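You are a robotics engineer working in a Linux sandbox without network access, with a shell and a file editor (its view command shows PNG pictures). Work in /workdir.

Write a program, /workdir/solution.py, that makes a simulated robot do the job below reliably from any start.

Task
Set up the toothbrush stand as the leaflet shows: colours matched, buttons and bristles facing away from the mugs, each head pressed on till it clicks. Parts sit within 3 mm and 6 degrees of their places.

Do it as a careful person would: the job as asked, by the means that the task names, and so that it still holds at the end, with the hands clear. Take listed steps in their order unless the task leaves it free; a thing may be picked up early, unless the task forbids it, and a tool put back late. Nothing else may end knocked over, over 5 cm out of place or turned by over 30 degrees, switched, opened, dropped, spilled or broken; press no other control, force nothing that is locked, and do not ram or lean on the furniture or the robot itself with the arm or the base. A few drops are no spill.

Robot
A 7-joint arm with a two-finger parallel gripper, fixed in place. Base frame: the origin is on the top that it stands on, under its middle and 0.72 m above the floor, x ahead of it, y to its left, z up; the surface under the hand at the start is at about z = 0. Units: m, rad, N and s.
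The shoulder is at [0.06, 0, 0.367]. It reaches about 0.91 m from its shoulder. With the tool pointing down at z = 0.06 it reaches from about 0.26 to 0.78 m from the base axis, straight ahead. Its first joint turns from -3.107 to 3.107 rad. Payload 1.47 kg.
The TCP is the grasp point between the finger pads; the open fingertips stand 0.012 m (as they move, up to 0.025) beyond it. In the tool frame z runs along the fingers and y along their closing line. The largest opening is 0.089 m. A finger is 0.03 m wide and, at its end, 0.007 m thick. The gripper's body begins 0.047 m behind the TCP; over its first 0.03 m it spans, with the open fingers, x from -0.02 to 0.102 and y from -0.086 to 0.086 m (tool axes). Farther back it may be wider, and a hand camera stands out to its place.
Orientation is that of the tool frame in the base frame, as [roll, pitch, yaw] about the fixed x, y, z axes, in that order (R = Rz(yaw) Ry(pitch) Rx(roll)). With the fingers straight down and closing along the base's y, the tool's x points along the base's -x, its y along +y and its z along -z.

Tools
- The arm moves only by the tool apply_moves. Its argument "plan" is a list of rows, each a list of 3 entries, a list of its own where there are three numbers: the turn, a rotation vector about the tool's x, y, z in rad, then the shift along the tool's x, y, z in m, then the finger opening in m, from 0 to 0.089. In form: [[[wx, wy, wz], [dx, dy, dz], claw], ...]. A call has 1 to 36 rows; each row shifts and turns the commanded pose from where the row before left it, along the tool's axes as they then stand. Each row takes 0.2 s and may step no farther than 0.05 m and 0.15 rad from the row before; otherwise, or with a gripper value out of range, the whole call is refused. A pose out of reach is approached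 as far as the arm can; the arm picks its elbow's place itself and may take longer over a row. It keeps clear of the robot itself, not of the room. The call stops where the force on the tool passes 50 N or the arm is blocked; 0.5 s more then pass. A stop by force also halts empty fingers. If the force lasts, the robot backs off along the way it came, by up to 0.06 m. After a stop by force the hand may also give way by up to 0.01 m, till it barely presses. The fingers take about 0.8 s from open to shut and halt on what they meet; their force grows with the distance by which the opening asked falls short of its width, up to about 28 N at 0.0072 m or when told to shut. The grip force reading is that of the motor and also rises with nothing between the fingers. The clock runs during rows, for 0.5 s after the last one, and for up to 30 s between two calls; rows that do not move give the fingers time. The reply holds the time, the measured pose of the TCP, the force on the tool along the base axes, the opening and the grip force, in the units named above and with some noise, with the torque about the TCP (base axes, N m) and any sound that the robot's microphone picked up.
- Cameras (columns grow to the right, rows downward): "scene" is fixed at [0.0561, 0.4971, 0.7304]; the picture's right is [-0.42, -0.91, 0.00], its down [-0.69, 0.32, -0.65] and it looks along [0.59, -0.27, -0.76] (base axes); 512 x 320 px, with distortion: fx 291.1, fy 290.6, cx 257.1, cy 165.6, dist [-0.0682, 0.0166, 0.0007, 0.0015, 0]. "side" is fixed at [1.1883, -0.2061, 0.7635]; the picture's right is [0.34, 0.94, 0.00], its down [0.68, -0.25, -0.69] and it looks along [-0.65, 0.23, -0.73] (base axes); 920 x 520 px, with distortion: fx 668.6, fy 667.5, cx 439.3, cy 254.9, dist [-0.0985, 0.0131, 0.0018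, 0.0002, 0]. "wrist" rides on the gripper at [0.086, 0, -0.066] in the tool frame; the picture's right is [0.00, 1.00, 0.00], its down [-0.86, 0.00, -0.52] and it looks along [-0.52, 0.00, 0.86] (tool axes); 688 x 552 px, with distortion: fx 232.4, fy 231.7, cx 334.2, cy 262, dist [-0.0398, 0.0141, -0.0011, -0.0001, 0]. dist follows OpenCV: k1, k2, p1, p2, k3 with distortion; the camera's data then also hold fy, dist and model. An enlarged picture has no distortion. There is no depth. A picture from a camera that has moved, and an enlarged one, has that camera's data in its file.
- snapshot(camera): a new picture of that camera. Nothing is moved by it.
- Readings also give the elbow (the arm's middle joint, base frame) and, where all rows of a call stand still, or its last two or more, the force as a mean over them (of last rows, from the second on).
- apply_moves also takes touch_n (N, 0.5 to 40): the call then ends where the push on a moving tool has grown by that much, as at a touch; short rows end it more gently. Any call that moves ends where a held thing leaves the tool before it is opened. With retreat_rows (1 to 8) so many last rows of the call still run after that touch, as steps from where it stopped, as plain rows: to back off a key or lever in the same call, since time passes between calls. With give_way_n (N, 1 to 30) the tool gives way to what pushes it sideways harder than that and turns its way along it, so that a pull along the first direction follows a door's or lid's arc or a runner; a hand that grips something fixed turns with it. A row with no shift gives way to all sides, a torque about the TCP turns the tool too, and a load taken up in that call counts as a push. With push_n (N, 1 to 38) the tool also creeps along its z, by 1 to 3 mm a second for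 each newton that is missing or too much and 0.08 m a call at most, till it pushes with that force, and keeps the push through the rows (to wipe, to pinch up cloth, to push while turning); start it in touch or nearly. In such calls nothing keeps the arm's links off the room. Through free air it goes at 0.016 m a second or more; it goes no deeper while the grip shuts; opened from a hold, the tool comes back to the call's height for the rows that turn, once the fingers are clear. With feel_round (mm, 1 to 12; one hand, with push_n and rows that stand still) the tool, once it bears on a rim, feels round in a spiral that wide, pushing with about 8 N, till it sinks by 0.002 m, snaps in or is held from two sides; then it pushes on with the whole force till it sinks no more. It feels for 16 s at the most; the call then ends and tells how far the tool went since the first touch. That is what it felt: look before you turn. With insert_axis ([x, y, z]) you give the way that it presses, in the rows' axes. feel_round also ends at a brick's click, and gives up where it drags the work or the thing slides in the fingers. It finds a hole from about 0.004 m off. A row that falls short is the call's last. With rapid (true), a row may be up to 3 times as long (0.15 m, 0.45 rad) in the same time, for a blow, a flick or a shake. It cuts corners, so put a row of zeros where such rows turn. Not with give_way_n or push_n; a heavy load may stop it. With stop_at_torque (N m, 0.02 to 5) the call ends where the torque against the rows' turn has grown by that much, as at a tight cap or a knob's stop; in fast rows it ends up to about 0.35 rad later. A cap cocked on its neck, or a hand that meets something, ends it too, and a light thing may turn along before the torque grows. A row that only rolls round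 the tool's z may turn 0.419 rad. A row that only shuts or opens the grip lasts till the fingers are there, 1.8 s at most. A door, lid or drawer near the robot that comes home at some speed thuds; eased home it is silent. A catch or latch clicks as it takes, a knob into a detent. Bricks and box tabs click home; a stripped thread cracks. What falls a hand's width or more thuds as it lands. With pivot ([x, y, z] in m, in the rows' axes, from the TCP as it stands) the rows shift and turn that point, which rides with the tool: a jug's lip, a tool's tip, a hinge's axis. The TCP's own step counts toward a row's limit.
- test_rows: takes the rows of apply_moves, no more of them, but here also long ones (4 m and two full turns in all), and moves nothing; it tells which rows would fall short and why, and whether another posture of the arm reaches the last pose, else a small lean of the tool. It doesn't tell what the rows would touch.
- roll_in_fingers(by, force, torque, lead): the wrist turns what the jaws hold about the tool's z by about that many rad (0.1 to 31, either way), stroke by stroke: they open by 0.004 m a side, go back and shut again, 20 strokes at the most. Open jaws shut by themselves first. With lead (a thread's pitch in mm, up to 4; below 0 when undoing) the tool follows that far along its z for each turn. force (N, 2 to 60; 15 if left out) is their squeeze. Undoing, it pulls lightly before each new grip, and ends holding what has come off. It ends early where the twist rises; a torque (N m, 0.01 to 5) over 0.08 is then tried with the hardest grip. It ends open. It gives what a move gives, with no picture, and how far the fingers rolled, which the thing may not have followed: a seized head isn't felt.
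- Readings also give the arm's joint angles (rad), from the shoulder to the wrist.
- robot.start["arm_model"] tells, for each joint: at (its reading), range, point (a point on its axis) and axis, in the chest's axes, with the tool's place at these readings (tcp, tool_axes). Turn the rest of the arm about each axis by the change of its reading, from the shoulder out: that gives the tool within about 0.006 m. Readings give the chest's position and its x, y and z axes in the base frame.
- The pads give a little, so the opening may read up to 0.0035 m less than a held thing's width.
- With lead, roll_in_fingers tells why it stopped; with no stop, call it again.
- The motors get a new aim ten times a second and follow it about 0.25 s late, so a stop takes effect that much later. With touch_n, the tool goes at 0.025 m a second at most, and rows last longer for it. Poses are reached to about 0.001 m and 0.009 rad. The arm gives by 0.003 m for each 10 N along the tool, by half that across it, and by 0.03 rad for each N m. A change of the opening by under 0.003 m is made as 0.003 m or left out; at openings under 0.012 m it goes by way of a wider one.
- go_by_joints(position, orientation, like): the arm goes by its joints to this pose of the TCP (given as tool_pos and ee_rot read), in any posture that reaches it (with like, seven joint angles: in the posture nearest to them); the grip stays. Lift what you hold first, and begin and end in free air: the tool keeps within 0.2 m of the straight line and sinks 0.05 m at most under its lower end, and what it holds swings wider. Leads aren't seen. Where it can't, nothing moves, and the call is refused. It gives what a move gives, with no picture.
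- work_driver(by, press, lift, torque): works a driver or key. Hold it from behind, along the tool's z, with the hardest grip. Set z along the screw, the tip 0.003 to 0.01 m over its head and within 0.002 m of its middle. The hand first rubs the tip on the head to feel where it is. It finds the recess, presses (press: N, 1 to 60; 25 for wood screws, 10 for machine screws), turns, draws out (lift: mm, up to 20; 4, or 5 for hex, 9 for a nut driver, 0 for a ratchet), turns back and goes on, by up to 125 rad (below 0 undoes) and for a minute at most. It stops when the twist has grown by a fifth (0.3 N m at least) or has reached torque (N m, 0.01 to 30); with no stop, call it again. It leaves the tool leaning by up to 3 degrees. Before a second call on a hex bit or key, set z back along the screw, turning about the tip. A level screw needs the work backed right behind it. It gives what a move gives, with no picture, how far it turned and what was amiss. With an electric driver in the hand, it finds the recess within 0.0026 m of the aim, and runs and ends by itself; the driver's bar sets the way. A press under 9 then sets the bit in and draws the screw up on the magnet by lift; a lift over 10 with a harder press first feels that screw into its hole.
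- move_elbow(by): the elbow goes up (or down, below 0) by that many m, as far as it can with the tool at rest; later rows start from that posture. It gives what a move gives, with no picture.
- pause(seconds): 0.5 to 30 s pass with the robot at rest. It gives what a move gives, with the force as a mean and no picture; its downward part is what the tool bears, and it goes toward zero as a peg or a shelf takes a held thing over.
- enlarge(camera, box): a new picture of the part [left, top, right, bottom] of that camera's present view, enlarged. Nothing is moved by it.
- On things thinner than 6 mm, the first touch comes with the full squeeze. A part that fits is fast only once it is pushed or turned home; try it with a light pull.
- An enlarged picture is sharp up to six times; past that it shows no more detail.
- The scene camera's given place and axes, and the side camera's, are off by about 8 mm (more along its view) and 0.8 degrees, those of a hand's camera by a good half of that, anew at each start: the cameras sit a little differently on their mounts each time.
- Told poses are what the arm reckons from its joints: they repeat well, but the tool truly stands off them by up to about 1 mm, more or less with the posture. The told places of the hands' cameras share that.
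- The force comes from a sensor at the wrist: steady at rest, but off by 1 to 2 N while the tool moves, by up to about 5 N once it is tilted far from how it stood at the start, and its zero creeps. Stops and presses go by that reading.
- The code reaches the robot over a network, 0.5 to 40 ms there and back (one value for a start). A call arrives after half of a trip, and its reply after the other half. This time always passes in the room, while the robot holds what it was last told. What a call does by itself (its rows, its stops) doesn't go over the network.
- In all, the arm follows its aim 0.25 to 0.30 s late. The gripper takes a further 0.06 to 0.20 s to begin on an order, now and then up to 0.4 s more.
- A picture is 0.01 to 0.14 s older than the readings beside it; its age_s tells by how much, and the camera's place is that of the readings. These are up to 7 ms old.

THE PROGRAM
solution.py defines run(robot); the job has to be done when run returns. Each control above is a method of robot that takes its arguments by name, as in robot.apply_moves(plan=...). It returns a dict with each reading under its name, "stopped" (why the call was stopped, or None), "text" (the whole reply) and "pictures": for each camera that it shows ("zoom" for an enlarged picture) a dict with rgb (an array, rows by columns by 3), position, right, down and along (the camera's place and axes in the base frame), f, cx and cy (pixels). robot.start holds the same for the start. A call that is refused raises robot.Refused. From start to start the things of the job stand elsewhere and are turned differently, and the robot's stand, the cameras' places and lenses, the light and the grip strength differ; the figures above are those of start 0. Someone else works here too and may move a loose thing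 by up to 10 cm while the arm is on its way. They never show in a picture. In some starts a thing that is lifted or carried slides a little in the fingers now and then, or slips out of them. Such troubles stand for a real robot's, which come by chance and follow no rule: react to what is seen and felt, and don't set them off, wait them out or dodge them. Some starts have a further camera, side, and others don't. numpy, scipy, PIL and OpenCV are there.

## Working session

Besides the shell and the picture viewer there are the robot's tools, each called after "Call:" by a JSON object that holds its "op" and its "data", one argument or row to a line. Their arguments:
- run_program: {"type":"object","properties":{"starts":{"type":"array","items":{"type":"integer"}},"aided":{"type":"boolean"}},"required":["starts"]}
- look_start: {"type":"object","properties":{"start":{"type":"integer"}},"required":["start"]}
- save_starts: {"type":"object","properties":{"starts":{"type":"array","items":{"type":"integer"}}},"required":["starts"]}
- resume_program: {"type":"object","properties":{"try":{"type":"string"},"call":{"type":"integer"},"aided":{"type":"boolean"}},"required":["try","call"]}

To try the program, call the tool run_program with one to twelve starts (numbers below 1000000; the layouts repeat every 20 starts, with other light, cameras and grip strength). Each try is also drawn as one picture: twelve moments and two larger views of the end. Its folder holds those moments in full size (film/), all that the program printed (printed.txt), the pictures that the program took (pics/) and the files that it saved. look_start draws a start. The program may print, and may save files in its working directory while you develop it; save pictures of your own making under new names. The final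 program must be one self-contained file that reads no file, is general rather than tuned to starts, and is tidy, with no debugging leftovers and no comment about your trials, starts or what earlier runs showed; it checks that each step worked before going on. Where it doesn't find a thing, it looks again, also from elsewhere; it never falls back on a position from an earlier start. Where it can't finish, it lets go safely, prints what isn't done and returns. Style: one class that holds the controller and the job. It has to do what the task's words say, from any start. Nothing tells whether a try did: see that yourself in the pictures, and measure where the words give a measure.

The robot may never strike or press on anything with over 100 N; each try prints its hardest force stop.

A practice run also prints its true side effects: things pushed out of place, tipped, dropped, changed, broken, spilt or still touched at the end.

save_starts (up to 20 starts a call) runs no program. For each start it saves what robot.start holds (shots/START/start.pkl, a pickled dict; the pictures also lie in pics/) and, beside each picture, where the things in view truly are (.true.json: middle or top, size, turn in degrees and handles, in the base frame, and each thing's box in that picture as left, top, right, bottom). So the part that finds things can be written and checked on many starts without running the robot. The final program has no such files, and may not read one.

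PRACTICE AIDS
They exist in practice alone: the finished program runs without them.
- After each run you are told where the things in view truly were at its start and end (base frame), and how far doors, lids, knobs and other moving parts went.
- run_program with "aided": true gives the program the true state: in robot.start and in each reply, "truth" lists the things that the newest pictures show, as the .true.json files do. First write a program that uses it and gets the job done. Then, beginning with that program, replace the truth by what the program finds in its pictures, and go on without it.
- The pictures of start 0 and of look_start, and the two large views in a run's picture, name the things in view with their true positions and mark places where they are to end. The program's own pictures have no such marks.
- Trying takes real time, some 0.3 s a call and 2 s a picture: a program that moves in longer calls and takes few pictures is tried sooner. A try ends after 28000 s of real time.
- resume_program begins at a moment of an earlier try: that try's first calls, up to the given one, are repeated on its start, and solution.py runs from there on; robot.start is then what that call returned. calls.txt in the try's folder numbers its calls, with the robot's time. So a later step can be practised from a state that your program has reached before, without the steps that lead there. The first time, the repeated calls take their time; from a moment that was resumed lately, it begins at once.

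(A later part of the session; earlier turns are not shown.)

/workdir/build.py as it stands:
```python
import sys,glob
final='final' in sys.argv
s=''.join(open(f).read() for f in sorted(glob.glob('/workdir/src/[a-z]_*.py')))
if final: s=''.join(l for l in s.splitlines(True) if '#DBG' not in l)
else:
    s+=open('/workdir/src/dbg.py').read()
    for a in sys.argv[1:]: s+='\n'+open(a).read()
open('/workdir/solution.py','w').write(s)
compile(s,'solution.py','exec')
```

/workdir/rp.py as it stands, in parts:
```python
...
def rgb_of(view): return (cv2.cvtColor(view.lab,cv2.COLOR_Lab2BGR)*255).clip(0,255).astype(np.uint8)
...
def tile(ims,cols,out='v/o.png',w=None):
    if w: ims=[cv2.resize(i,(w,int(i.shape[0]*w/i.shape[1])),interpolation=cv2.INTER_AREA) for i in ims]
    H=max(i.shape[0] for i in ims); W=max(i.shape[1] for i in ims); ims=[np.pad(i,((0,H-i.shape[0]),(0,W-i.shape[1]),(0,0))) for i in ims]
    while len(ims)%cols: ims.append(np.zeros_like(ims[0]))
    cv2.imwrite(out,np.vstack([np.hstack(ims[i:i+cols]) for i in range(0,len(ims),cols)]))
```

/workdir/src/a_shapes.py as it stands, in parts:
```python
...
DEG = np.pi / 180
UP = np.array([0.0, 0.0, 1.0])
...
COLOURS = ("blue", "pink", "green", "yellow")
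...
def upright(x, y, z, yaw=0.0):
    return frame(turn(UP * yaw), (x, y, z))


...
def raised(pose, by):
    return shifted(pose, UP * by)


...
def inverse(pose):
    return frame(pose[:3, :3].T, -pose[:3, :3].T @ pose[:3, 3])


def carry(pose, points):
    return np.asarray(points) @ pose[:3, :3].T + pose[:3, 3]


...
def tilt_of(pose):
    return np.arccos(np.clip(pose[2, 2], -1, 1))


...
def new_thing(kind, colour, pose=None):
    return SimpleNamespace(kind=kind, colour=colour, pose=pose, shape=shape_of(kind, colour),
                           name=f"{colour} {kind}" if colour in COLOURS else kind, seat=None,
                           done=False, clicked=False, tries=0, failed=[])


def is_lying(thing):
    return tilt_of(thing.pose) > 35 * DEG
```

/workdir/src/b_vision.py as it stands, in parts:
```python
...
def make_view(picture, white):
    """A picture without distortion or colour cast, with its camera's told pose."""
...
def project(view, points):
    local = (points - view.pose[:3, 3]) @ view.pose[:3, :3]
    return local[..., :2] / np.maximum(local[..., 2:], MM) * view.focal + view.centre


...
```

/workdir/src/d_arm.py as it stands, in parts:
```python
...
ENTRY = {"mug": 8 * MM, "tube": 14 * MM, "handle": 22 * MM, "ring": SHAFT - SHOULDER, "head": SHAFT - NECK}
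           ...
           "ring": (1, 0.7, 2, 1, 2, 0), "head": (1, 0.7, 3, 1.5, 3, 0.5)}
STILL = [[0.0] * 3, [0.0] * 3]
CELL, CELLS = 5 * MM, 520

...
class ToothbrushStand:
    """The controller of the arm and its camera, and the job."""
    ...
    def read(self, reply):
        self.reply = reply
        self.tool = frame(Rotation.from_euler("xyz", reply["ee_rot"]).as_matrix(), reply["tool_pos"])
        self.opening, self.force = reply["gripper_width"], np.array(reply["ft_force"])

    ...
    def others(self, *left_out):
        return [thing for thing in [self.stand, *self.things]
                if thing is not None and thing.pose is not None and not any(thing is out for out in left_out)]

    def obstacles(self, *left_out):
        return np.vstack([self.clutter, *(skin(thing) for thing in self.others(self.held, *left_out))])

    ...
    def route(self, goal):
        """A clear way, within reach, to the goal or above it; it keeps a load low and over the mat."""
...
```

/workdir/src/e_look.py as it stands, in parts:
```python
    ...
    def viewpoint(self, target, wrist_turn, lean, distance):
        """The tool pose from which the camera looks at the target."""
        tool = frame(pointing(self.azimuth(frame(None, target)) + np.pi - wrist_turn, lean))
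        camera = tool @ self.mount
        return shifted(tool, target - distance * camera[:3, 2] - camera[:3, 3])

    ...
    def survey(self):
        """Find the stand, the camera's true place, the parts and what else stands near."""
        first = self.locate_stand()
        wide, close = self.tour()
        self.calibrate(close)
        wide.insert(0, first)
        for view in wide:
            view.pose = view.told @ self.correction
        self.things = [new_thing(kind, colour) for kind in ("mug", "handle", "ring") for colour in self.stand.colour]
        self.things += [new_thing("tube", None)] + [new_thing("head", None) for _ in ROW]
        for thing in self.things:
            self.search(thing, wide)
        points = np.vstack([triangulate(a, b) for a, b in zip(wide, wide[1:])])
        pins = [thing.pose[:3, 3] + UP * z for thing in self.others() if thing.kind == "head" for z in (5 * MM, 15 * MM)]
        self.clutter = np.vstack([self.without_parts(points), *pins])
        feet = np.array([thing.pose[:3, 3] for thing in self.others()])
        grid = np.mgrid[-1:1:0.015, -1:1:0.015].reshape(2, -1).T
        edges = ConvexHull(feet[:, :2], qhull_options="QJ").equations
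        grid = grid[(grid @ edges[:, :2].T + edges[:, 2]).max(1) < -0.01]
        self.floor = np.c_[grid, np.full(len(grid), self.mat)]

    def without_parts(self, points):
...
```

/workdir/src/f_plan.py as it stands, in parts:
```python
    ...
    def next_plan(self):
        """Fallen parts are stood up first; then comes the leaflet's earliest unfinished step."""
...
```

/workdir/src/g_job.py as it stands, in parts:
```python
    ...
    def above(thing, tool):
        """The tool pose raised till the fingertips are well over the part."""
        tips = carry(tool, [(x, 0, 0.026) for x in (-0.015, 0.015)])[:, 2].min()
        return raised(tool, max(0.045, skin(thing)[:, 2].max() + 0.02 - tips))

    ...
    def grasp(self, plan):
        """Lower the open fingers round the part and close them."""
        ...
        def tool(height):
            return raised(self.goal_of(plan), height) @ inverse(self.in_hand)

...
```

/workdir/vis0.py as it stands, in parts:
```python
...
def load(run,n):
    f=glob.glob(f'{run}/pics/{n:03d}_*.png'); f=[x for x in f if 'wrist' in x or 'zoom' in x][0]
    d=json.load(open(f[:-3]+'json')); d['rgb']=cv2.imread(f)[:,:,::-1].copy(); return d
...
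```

View /workdir/v/o.png

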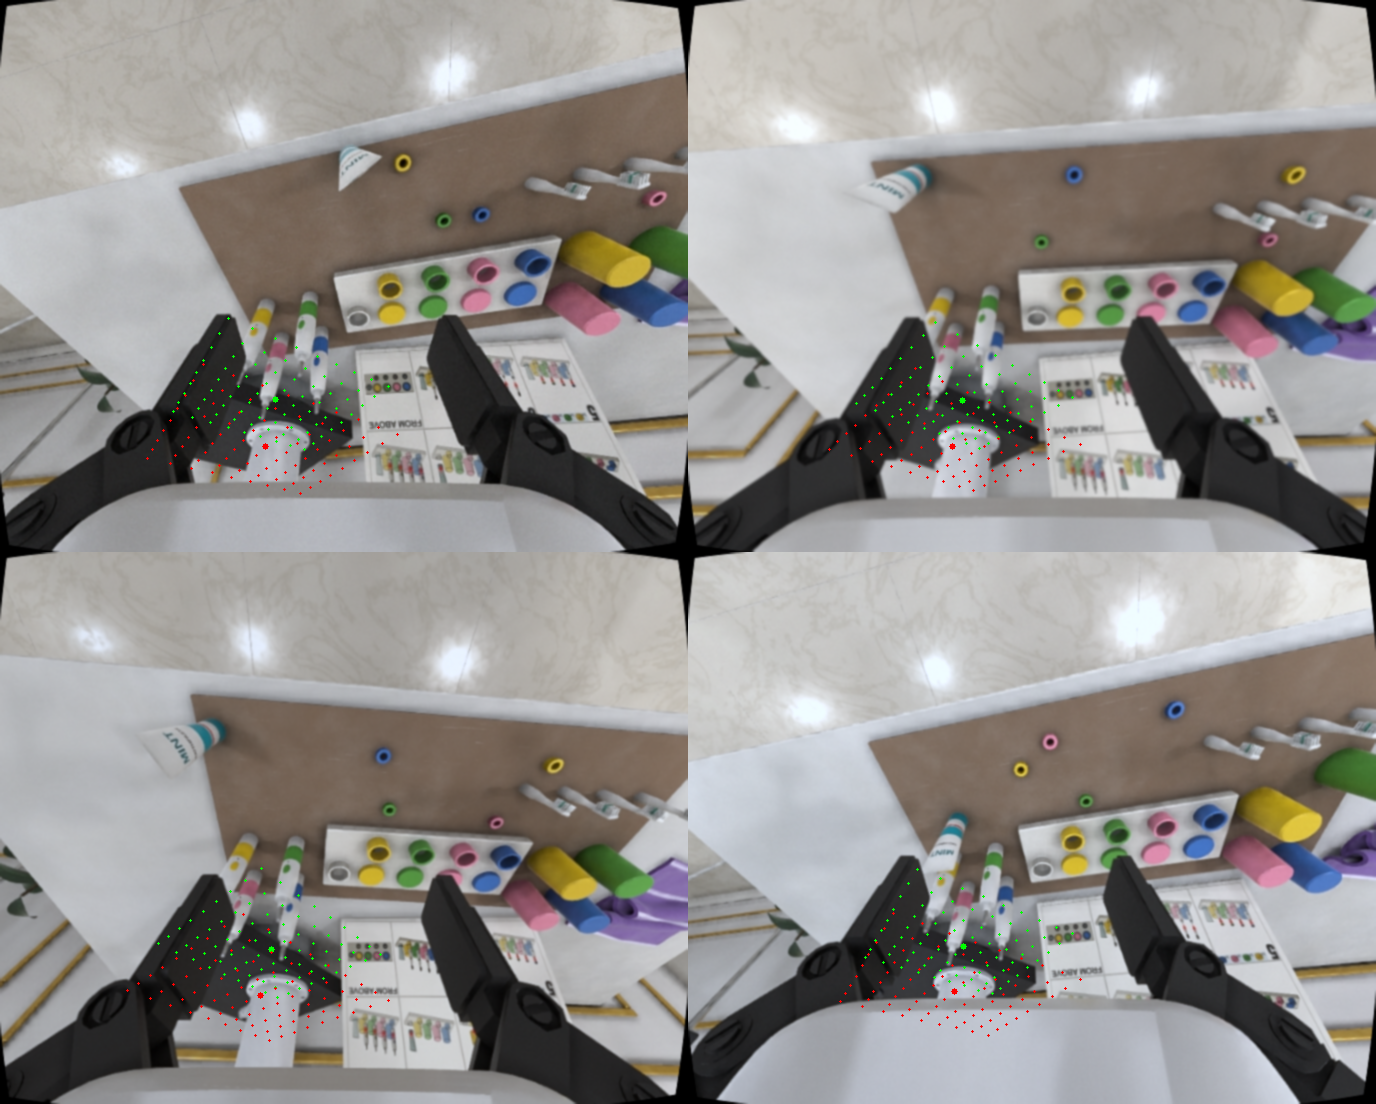

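```bash
cd /workdir && cat > t21.py <<'E'
from rp import *
ims=[]
for s in (0,1,2,3,4,5,18):
    st=pickle.load(open(f'shots/{s}/start.pkl','rb'))
    for cam in ('side',):
        if cam not in st['pictures']: continue
        v=make_view(st['pictures'][cam],np.ones(3)); im=rgb_of(v)
        for x0,x1,y0,y1,z in ((-0.2,0.12,-0.2,0.2,0.06),):
            for zz,col in ((0,(0,255,0)),(z,(0,0,255))):
                P=np.array([[x0,y0,zz],[x1,y0,zz],[x1,y1,zz],[x0,y1,zz]])
                cv2.polylines(im,[project(v,P).astype(np.int32)],True,col,1)
        c=project(v,np.array([[0.05,0,0.05]]))[0].astype(int); im=np.pad(im,((200,200),(200,200),(0,0)))
        ims.append(cv2.resize(im[c[1]+80:c[1]+320,c[0]+30:c[0]+370],None,fx=2,fy=2))
tile(ims[:4],2)
E
python3 t21.py
```

```text
(no output)
```

View /workdir/v/o.png

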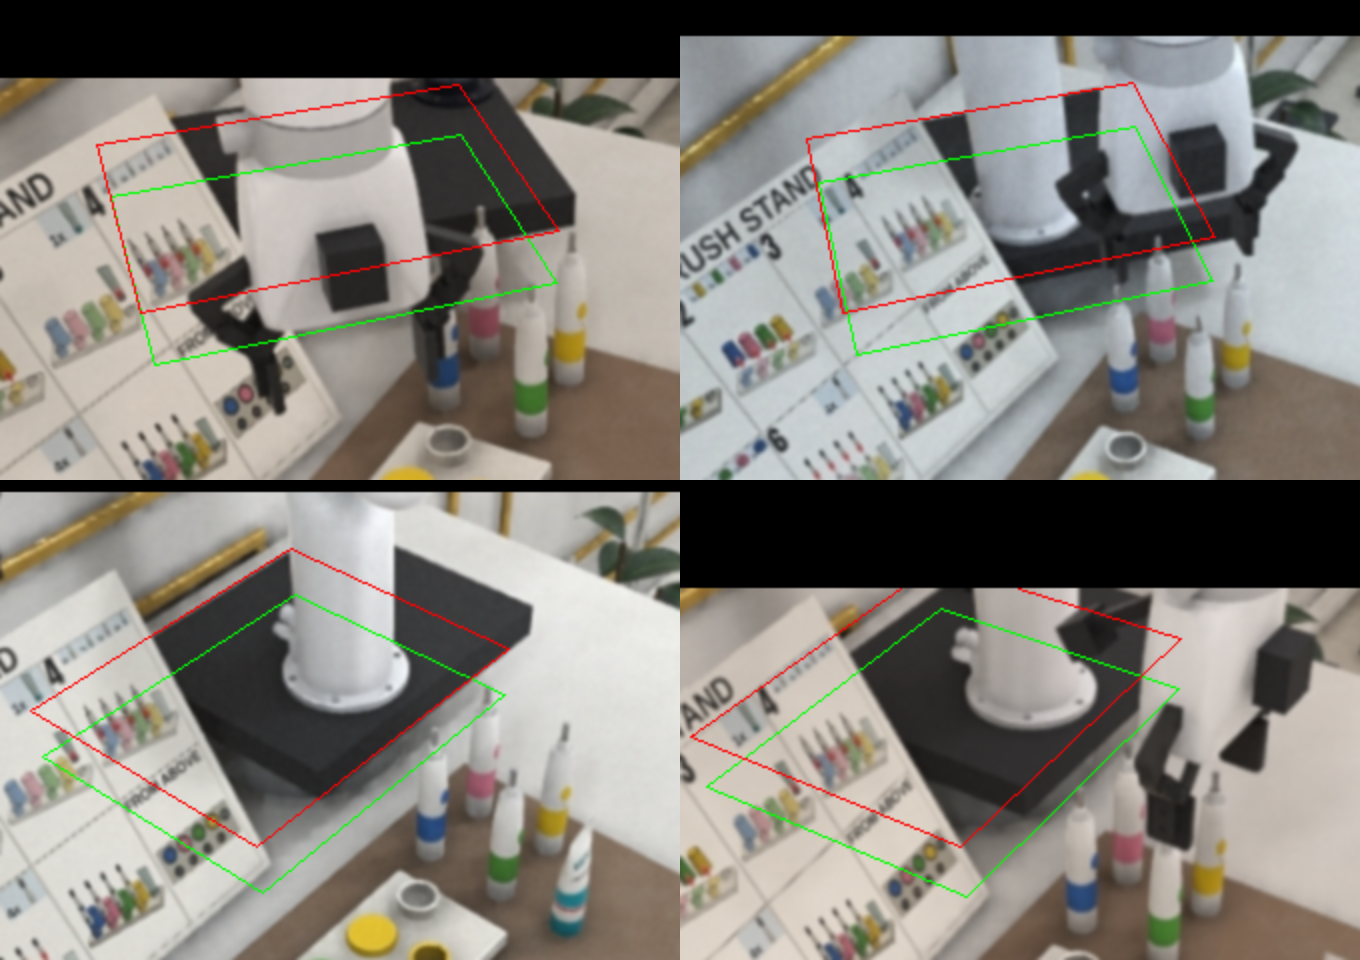

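```bash
cd /workdir && python3 - <<'E'
from rp import *
for s in range(20):
    r=SimpleNamespace(start=pickle.load(open(f'shots/{s}/start.pkl','rb')))
    j=ToothbrushStand(r); print(s,j.pivots[0].round(3),j.pivots[1].round(3),j.tool[:3,3].round(2), list(r.start['pictures']))
E
```

```text
0 [0.06  0.    0.367] [0.06  0.    0.367] [ 0.53 -0.09  0.25] ['scene', 'wrist', 'side']
1 [0.06  0.    0.367] [0.06  0.    0.367] [0.44 0.05 0.32] ['scene', 'wrist', 'side']
2 [0.06  0.    0.367] [0.06  0.    0.367] [-0.   -0.37  0.35] ['scene', 'wrist', 'side']
3 [ 0.06  -0.     0.367] [ 0.06  -0.     0.367] [ 0.4  -0.29  0.3 ] ['scene', 'wrist', 'side']
4 [0.06  0.    0.367] [0.06  0.    0.367] [ 0.46 -0.01  0.28] ['scene', 'wrist', 'side']
5 [0.06  0.    0.367] [0.06  0.    0.367] [ 0.46 -0.08  0.27] ['scene', 'wrist', 'side']
6 [ 0.06  -0.     0.367] [ 0.06  -0.     0.367] [0.45 0.11 0.32] ['scene', 'wrist', 'side']
7 [0.06  0.    0.367] [0.06  0.    0.367] [0.48 0.24 0.25] ['scene', 'wrist', 'side']
8 [0.06  0.    0.367] [0.06  0.    0.367] [0.39 0.13 0.29] ['scene', 'wrist', 'side']
9 [0.06  0.    0.367] [0.06  0.    0.367] [ 0.46 -0.02  0.26] ['scene', 'wrist', 'side']
10 [ 0.06  -0.     0.367] [ 0.06  -0.     0.367] [ 0.02 -0.4   0.33] ['scene', 'wrist', 'side']
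11 [0.06  0.    0.367] [0.06  0.    0.367] [ 0.38 -0.34  0.35] ['scene', 'wrist', 'side']
12 [ 0.06  -0.     0.367] [ 0.06  -0.     0.367] [ 0.5  -0.19  0.25] ['scene', 'wrist', 'side']
13 [ 0.06  -0.     0.367] [ 0.06  -0.     0.367] [ 0.23 -0.46  0.29] ['scene', 'wrist', 'side']
14 [0.06  0.    0.367] [0.06  0.    0.367] [0.4  0.25 0.35] ['scene', 'wrist', 'side']
15 [0.06  0.    0.367] [0.06  0.    0.367] [0.48 0.01 0.34] ['scene', 'wrist', 'side']
16 [0.06  0.    0.367] [0.06  0.    0.367] [ 0.32 -0.19  0.28] ['scene', 'wrist', 'side']
17 [0.06  0.    0.367] [0.06  0.    0.367] [ 0.5  -0.18  0.27] ['scene', 'wrist', 'side']
18 [0.06  0.    0.367] [0.06  0.    0.367] [ 0.46 -0.03  0.28] ['scene', 'wrist', 'side']
19 [0.06  0.    0.367] [0.06  0.    0.367] [ 0.27 -0.26  0.32] ['scene', 'wrist', 'side']
```

```bash
cd /workdir && python3 - <<'E'
p='src/d_arm.py'; s=open(p).read()
s=s.replace("""STILL = [[0.0] * 3, [0.0] * 3]
""","""# Points on the slab that the arm is bolted to.
SLAB = np.mgrid[-0.07:0.131:0.01, -0.22:0.221:0.01, 0.105:0.11].reshape(3, -1).T
STILL = [[0.0] * 3, [0.0] * 3]
""")
s=s.replace("return np.vstack([self.clutter, *(skin","return np.vstack([SLAB, self.clutter, *(skin")
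open(p,'w').write(s)
p='src/e_look.py'; s=open(p).read()
s=s.replace("""        feet = np.array([thing.pose[:3, 3] for thing in self.others()])
        grid = np.mgrid[-1:1:0.015, -1:1:0.015].reshape(2, -1).T
        edges = ConvexHull(feet[:, :2], qhull_options="QJ").equations
        grid = grid[(grid @ edges[:, :2].T + edges[:, 2]).max(1) < -0.01]
        self.floor = np.c_[grid, np.full(len(grid), self.mat)]
""","""        self.floor = self.floor_between(np.array([thing.pose[:2, 3] for thing in self.others()]))

    def floor_between(self, places):
        \"\"\"Points of the mat that lie between these places.\"\"\"
        grid = np.mgrid[-1:1:0.015, -1:1:0.015].reshape(2, -1).T
        edges = ConvexHull(places, qhull_options="QJ").equations
        grid = grid[(grid @ edges[:, :2].T + edges[:, 2]).max(1) < -0.01]
        return np.c_[grid, np.full(len(grid), self.mat)]
""")
open(p,'w').write(s)
E
cat > dry.py <<'E'
from rp import *
np.set_printoptions(precision=2,suppress=True,linewidth=160)
L=pickle.load(open('layouts.pkl','rb'))
def job(s):
    r=SimpleNamespace(start=pickle.load(open(f'shots/{s}/start.pkl','rb')))
    j=ToothbrushStand(r); st,things=L[s]
    j.stand=new_thing('stand',COLOURS,st); j.surveyed=st; j.things=[new_thing(*t) for t in things]
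    j.clutter=carry(st,[(x,0.21+z*0.5,z-0.026) for x in np.arange(-0.26,0.2,0.012) for z in np.arange(0,0.29,0.012)])
    j.clutter=np.vstack([j.clutter,[t.pose[:3,3]+UP*z for t in j.things if t.kind=='head' for z in (.005,.015)]])
    j.floor=j.floor_between(np.array([t.pose[:2,3] for t in j.others()]))
    j.tool=j.viewpoint(st[:3,3],0,0,0.35)
    return j
def play(j,verbose=False,most=40):
    out=[]
    for _ in range(most):
        t1=time.time(); p=j.next_plan(); dt=time.time()-t1
        if not p: break
        t=p.thing; g=t.pose@p.grasp; t.tries+=1; kind=t.kind
        lean=-np.arcsin(p.grasp[2,0]); msg=f'{t.kind[:2]}{(t.colour or p.seat or "-")[0]}{"" if p.seat else " ASIDE"} c{p.cost:.1f} l{lean:.1f} h{(np.arctan2(p.grasp[1,1],p.grasp[0,1])/DEG-90)%360:.0f}'+(f' {dt:.0f}s' if dt>8 else '')
        if is_lying(t): msg+=f' LYING pick lean {-np.arcsin(g[2,0]):.1f} put lean {-np.arcsin((p.goal@p.grasp)[2,0]):.1f} tilt {tilt_of(p.goal)/DEG:.0f}'
        j.grip=j.opening=p.width+.016
        h=j.above(t,g); r=j.route(h); msg+='' if r else ' !ROUTE1'
        j.held=t; j.in_hand=inverse(p.grasp); j.opening=p.width; j.grip=0; t.seat=None
        j.tool=raised(g,0.035 if kind=='head' else 0.022); h=raised(p.goal@p.grasp,ENTRY[kind]*bool(p.seat)+0.022); r=j.route(h); msg+='' if r else ' !ROUTE2'
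        if r and verbose: msg+=f' top{max(x[2,3] for x in r)-h[2,3]:.2f}'
        j.held=None; t.pose=p.goal; t.done=bool(p.seat); t.seat=p.seat; j.tool=j.above(t,p.goal@p.grasp)
        if not p.seat and kind=='ring' and tilt_of(t.pose)<0.8: t.pose=upright(*t.pose[:2,3],j.mat)
        if verbose or p.cost>1.5 or '!' in msg or not p.seat or dt>8: out.append(msg)
    left=[(t.name,t.pose[:2,3].round(2).tolist()) for t in j.things if not t.done]
    if left: out.append(f'!!LEFT {left}')
    return out
if __name__=='__main__':
  for s in map(int,sys.argv[1:]):
    j=job(s); t0=time.time(); out=play(j,len(sys.argv)==2)
    print(s,f'{time.time()-t0:.0f}s',' | '.join(out),flush=True)
E
export OMP_NUM_THREADS=1 OPENBLAS_NUM_THREADS=1; (python3 dry.py 0 1 2 3 4 5 6 7 8 9 > d1.txt 2>&1 &  python3 dry.py 18 10 11 12 13 14 15 16 17 19 > d2.txt 2>&1; wait); cat d1.txt d2.txt
```

```text
0 30s hey c0.4 l-0.1 h60 8s
1 28s hey c0.4 l-0.1 h60 8s
2 29s tuc c1.9 l-0.1 h0
3 33s hey c1.0 l-0.1 h60 8s | heb c1.9 l-0.4 h30
4 31s 
5 40s 
6 28s 
7 33s 
8 30s 
9 38s 
18 36s hey c2.0 l-0.2 h60 | heb c4.5 l-0.6 h330
10 30s 
11 38s 
12 22s heb c1.8 l-0.4 h30
13 37s hey c0.1 l-0.0 h60 8s
14 27s 
15 31s hey c0.6 l-0.1 h60 8s | heb c1.7 l-0.4 h30
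16 29s rip c1.6 l-0.2 h195 | hey c1.2 l-0.1 h60 9s | heb c1.8 l-0.4 h30
17 35s heb c1.8 l-0.4 h30
19 33s 
```

```bash
cd /workdir && python3 build.py
```

```text
(no output)
```

Call:
{"op": "run_program", "data": {
  "starts": [100,102]
}}

```text
start 100: the program ran to its end; ended at 843 s after 537 calls; force stops 1, the hardest at 50 N; side effects: none; picture: runs/013_start100/film.png
truly, at the start (base frame, m): blue tooth mug middle [0.651, -0.332, 0.044], turned 136.0 degrees; blue toothbrush handle middle [0.279, 0.039, 0.084], turned 140.0 degrees; blue marker ring middle [0.605, -0.025, 0.013], turned 52.0 degrees; pink tooth mug middle [0.587, -0.269, 0.044], turned 135.0 degrees; pink toothbrush handle middle [0.223, 0.095, 0.084], turned 152.0 degrees; pink marker ring middle [0.751, -0.205, 0.013], turned 86.0 degrees; green tooth mug middle [0.718, -0.284, 0.044], turned 10.0 degrees; green toothbrush handle middle [0.339, 0.099, 0.084], turned 149.0 degrees; green marker ring middle [0.57, 0.013, 0.013], turned -138.0 degrees; yellow tooth mug middle [0.654, -0.202, 0.044], turned 133.0 degrees; yellow toothbrush handle middle [0.283, 0.156, 0.084], turned 118.0 degrees; yellow marker ring middle [0.595, 0.113, 0.013], turned -14.0 degrees; stand-up toothpaste middle [0.564, 0.17, 0.068], turned -18.0 degrees; brush head middle [0.8, -0.175, 0.046], turned 156.0 degrees; brush head middle [0.758, -0.133, 0.046], turned 121.0 degrees; brush head middle [0.715, -0.09, 0.046], turned 149.0 degrees
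truly, at the end (base frame, m): blue tooth mug middle [0.55, -0.178, 0.062], turned 151.0 degrees; blue toothbrush handle middle [0.597, -0.132, 0.102], turned 135.0 degrees; blue marker ring middle [0.596, -0.132, 0.153], turned 78.0 degrees; pink tooth mug middle [0.501, -0.129, 0.062], turned 165.0 degrees; pink toothbrush handle middle [0.547, -0.083, 0.102], turned 135.0 degrees; pink marker ring middle [0.548, -0.083, 0.153], turned 102.0 degrees; green tooth mug middle [0.451, -0.08, 0.062], turned 115.0 degrees; green toothbrush handle middle [0.498, -0.033, 0.102], turned 135.0 degrees; green marker ring middle [0.498, -0.034, 0.153], turned -93.0 degrees; yellow tooth mug middle [0.402, -0.03, 0.062], turned 133.0 degrees; yellow toothbrush handle middle [0.447, 0.017, 0.102], turned 135.0 degrees; yellow marker ring middle [0.447, 0.017, 0.153], turned -59.0 degrees; stand-up toothpaste middle [0.366, 0.017, 0.086], turned 135.0 degrees; brush head middle [0.598, -0.131, 0.196], turned 136.0 degrees; brush head middle [0.448, 0.018, 0.196], turned 135.0 degrees; brush head middle [0.499, -0.032, 0.196], turned 136.0 degrees
the move was stopped: stopped in row 4: the force on the tool passed its limit at 50 N (the readings are from after the stop); the commanded pose is now the measured one
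The stand is set up.

start 102: the program ran to its end; ended at 945 s after 590 calls; force stops 0; side effects: none; picture: runs/013_start102/film.png
truly, at the start (base frame, m): blue tooth mug middle [0.237, -0.618, 0.044], turned 34.0 degrees; blue toothbrush handle middle [0.225, -0.07, 0.084], turned 95.0 degrees; blue marker ring middle [0.469, -0.2, 0.013], turned 63.0 degrees; pink tooth mug middle [0.456, -0.351, 0.044], turned -106.0 degrees; pink toothbrush handle middle [0.225, 0.01, 0.084], turned 107.0 degrees; pink marker ring middle [0.402, -0.452, 0.013], turned -168.0 degrees; green tooth mug middle [0.352, -0.601, 0.044], turned -24.0 degrees; green toothbrush handle middle [0.31, -0.07, 0.084], turned 104.0 degrees; green marker ring middle [0.481, -0.143, 0.013], turned -148.0 degrees; yellow tooth mug middle [0.32, -0.505, 0.044], turned 88.0 degrees; yellow toothbrush handle middle [0.31, 0.01, 0.084], turned 73.0 degrees; yellow marker ring middle [0.493, -0.284, 0.013], turned -104.0 degrees; stand-up toothpaste middle [0.382, -0.067, 0.068], turned -84.0 degrees; brush head middle [0.442, -0.589, 0.046], turned 111.0 degrees; brush head middle [0.442, -0.531, 0.046], turned 76.0 degrees; brush head middle [0.442, -0.47, 0.046], turned 104.0 degrees
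truly, at the end (base frame, m): blue tooth mug middle [0.263, -0.414, 0.062], turned 49.0 degrees; blue toothbrush handle middle [0.329, -0.416, 0.102], turned 91.0 degrees; blue marker ring middle [0.329, -0.416, 0.153], turned 51.0 degrees; pink tooth mug middle [0.263, -0.344, 0.062], turned -75.0 degrees; pink toothbrush handle middle [0.328, -0.345, 0.102], turned 90.0 degrees; pink marker ring middle [0.327, -0.345, 0.153], turned -166.0 degrees; green tooth mug middle [0.262, -0.275, 0.062], turned -40.0 degrees; green toothbrush handle middle [0.328, -0.274, 0.102], turned 90.0 degrees; green marker ring middle [0.328, -0.274, 0.153], turned -148.0 degrees; yellow tooth mug middle [0.263, -0.204, 0.062], turned 74.0 degrees; yellow toothbrush handle middle [0.328, -0.205, 0.102], turned 91.0 degrees; yellow marker ring middle [0.328, -0.205, 0.153], turned -179.0 degrees; stand-up toothpaste middle [0.269, -0.147, 0.086], turned -90.0 degrees; brush head middle [0.33, -0.345, 0.196], turned 90.0 degrees; brush head middle [0.33, -0.275, 0.196], turned 86.0 degrees; brush head middle [0.331, -0.416, 0.196], turned 93.0 degrees
The stand is set up.
```

```bash
cd /workdir; cat lg.py; grep -n "SETBACK\|PLAN\|RESULT\|placed\|elbow" runs/013_start100/log.txt | cut -c1-190
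```

```text
import sys,re
run,a,b=sys.argv[1],int(sys.argv[2]),int(sys.argv[3]); full=len(sys.argv)>4
for l in open(f'runs/{run}/log.txt'):
    m=re.match(r'\[\d+\|c(\d+)\]',l)
    if not m or not a<=int(m[1])<=b or '   .' in l: continue
    if '   >' in l and not full: continue
    print(re.sub(r' q \[[^]]*\]','',l.rstrip()).replace("{'touch_n': ","t").replace('-0.0,','0,').replace('0.0,','0,')[:170])
67:[29|c19] PLAN blue mug blue 0.0 lean -0.0 heading 180 (548.6,-177.7,26.0) yaw 14.7 tilt 0.0
89:[82|c40] placed blue mug [1.81, 1.77, 1.73] (549.5,-177.4,25.5) yaw 14.8 tilt 0.3 d[-0.5, 0.8, -0.3] r[-0.5, 0.2, -119.9]
90:[82|c40] RESULT blue mug blue
91:[82|c40] PLAN pink mug pink 0.0 lean -0.0 heading 75 (500.7,-128.4,25.8) yaw 29.7 tilt 0.1
113:[114|c61] placed pink mug [1.59, 1.55, 1.51] (499.8,-129.1,25.6) yaw 29.4 tilt 0.2 d[0.1, -0.1, 0.1] r[0.1, 0.2, -105.2]
114:[114|c61] RESULT pink mug pink
115:[114|c61] PLAN yellow mug yellow 0.1 lean 0.1 heading 225 (401.4,-29.2,25.6) yaw -0.4 tilt 0.0
138:[148|c83] placed yellow mug [1.83, 1.79, 1.75] (401.4,-29.4,25.3) yaw -0.5 tilt 0.1 d[0.0, -0.2, 0.2] r[-0.2, -0.0, -135.2]
139:[148|c83] RESULT yellow mug yellow
140:[148|c83] PLAN green mug green 0.2 lean -0.1 heading 180 (450.7,-79.0,25.1) yaw 104.7 tilt 0.0
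163:[182|c105] placed green mug [1.7, 1.66, 1.62] (449.8,-78.4,25.6) yaw 105.0 tilt 0.0 d[-0.3, -0.3, 0.3] r[-0.0, 0.0, -29.7]
164:[182|c105] RESULT green mug green
165:[182|c105] PLAN tube cup 0.3 lean -0.0 heading 0 (365.0,17.8,25.3) yaw -45.3 tilt 0.0
188:[219|c127] placed tube [1.24, 1.23, 1.19] (364.9,17.7,25.6) yaw -45.4 tilt 0.1 d[0.8, 0.4, -0.5] r[-0.1, 0.1, 179.8]
189:[219|c127] RESULT tube cup
190:[219|c127] PLAN pink handle pink 0.4 lean 0.3 heading 90 (544.8,-82.2,26.1) yaw 134.8 tilt 0.0
213:[257|c149] placed pink handle [1.69, 1.67, 1.61] (546.3,-82.5,24.1) yaw 135.1 tilt 0.2 d[0.1, -0.2, -0.9] r[0.1, -0.1, 0.4]
214:[257|c149] RESULT pink handle pink
215:[257|c149] PLAN blue handle blue 0.2 lean 0.2 heading 70 (595.5,-132.0,25.0) yaw 134.8 tilt 0.0
238:[296|c171] placed blue handle [1.68, 1.67, 1.62] (596.3,-132.0,24.5) yaw 134.6 tilt 0.1 d[0.4, -0.2, -1.0] r[0.1, -0.0, -0.2]
239:[296|c171] RESULT blue handle blue
240:[296|c171] PLAN yellow handle yellow 0.1 lean 0.1 heading 80 (447.9,17.2,25.5) yaw 134.8 tilt 0.0
262:[331|c192] placed yellow handle [1.62, 1.59, 1.55] (446.5,16.9,24.6) yaw 134.9 tilt 0.1 d[-0.8, 0.2, -0.7] r[0.1, -0.1, 0.1]
263:[331|c192] RESULT yellow handle yellow
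264:[331|c192] PLAN green handle green 0.2 lean -0.0 heading 120 (496.5,-33.0,25.3) yaw 134.7 tilt 0.0
286:[364|c213] placed green handle [1.52, 1.48, 1.43] (497.4,-32.6,24.2) yaw 134.9 tilt 0.2 d[0.9, -0.1, -1.0] r[0.1, 0.0, 0.2]
287:[364|c213] RESULT green handle green
288:[364|c213] PLAN green ring green 0.1 lean -0.0 heading 165 (497.4,-32.9,146.2) yaw 44.7 tilt 0.2
311:[400|c235] placed green ring [1.71, 1.67, 1.63] (497.8,-33.1,147.2) yaw 44.3 tilt 0.4 d[0.5, -0.4, 0.2] r[-0.5, 0.1, -90.4]
312:[400|c235] RESULT green ring green
313:[400|c235] PLAN yellow ring yellow 0.0 lean -0.0 heading 285 (446.4,16.7,146.6) yaw -45.3 tilt 0.1
336:[434|c257] placed yellow ring [1.68, 1.64, 1.6] (446.3,17.4,147.1) yaw -45.1 tilt 0.3 d[-0.4, 0.4, -0.1] r[-0.4, -0.2, -179.8]
337:[434|c257] RESULT yellow ring yellow
338:[434|c257] PLAN blue ring blue 0.0 lean -0.0 heading 180 (596.3,-132.1,146.5) yaw 29.7 tilt 0.1
360:[467|c278] placed blue ring [1.72, 1.68, 1.64] (596.9,-131.9,147.4) yaw 29.5 tilt 0.4 d[0.5, 0.1, 0.3] r[-0.5, 0.0, -105.2]
361:[467|c278] RESULT blue ring blue
362:[467|c278] PLAN pink ring pink 0.3 lean -0.2 heading 195 (546.1,-82.8,146.1) yaw 14.7 tilt 0.2
385:[501|c300] placed pink ring [1.75, 1.71, 1.67] (546.7,-81.8,147.8) yaw 14.9 tilt 0.2 d[0.2, 0.5, 0.2] r[0.0, -0.3, -119.9]
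386:[501|c300] RESULT pink ring pink
387:[501|c300] PLAN head yellow 0.6 lean -0.1 heading 60 (446.7,17.0,157.1) yaw 134.7 tilt 0.1
438:[562|c341] placed head [1.1, 1.09, 1.06] (445.7,16.5,160.4) yaw 135.1 tilt 0.2 d[-0.8, -0.2, 2.8] r[0.1, 0.2, 0.4]
470:[587|c360] placed head [1.72, 1.69, 1.61] (446.7,17.0,156.7) yaw 134.6 tilt 0.3 d[0.2, 0.3, -0.9] r[0.1, -0.3, -0.1]
471:[587|c360] RESULT head yellow
472:[587|c360] PLAN head green 0.1 lean -0.0 heading 120 (497.3,-32.7,157.0) yaw 134.7 tilt 0.1
504:[633|c387] placed head [1.49, 1.47, 1.43] (496.9,-33.4,161.3) yaw 133.5 tilt 0.3 d[-0.5, -1.0, 3.9] r[-0.1, 0.2, -1.2]
523:[650|c398] SETBACK the move was stopped: stopped in row 4: the force on the tool passed its limit at 50 N (the readings are from after the stop); the commanded pose is now the measured o
525:[652|c399] PLAN head green 0.1 lean -0.0 heading 120 (497.4,-32.4,157.4) yaw 134.7 tilt 0.0
529:[656|c404] placed head [1.62, 1.59, 1.54] (497.3,-32.5,157.0) yaw 135.5 tilt 0.3 d[-0.0, -0.1, -0.3] r[0.0, -0.4, 0.7]
573:[690|c429] placed head [1.71, 1.68, 1.65] (497.2,-33.4,156.2) yaw 136.5 tilt 0.4 d[-0.1, -1.0, -1.2] r[0.2, -0.4, 1.8]
574:[690|c429] RESULT head green
575:[690|c429] PLAN head blue 0.9 lean -0.3 heading 45 (596.4,-131.9,157.0) yaw 134.7 tilt 0.1
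607:[732|c456] placed head [1.14, 1.11, 1.07] (594.8,-132.0,160.6) yaw 135.2 tilt 1.1 d[-1.6, -0.1, 3.0] r[0.8, 0.7, 0.5]
631:[752|c471] placed head [1.72, 1.67, 1.63] (596.1,-132.2,156.2) yaw 135.5 tilt 0.1 d[-0.3, -0.3, -1.4] r[0.1, -0.0, 0.8]
632:[752|c471] RESULT head blue
633:[752|c471] PLAN head pink 0.3 lean -0.0 heading 90 (546.5,-82.2,157.6) yaw 134.7 tilt 0.0
667:[791|c499] placed head [1.64, 1.61, 1.57] (546.1,-83.5,160.6) yaw 135.3 tilt 0.5 d[-0.7, -1.1, 3.0] r[0.2, 0.4, 0.6]
703:[818|c520] placed head [1.7, 1.66, 1.63] (546.4,-83.4,156.4) yaw 135.5 tilt 0.1 d[-0.4, -1.1, -1.2] r[-0.2, -0.1, 0.8]
704:[818|c520] RESULT head pink
```

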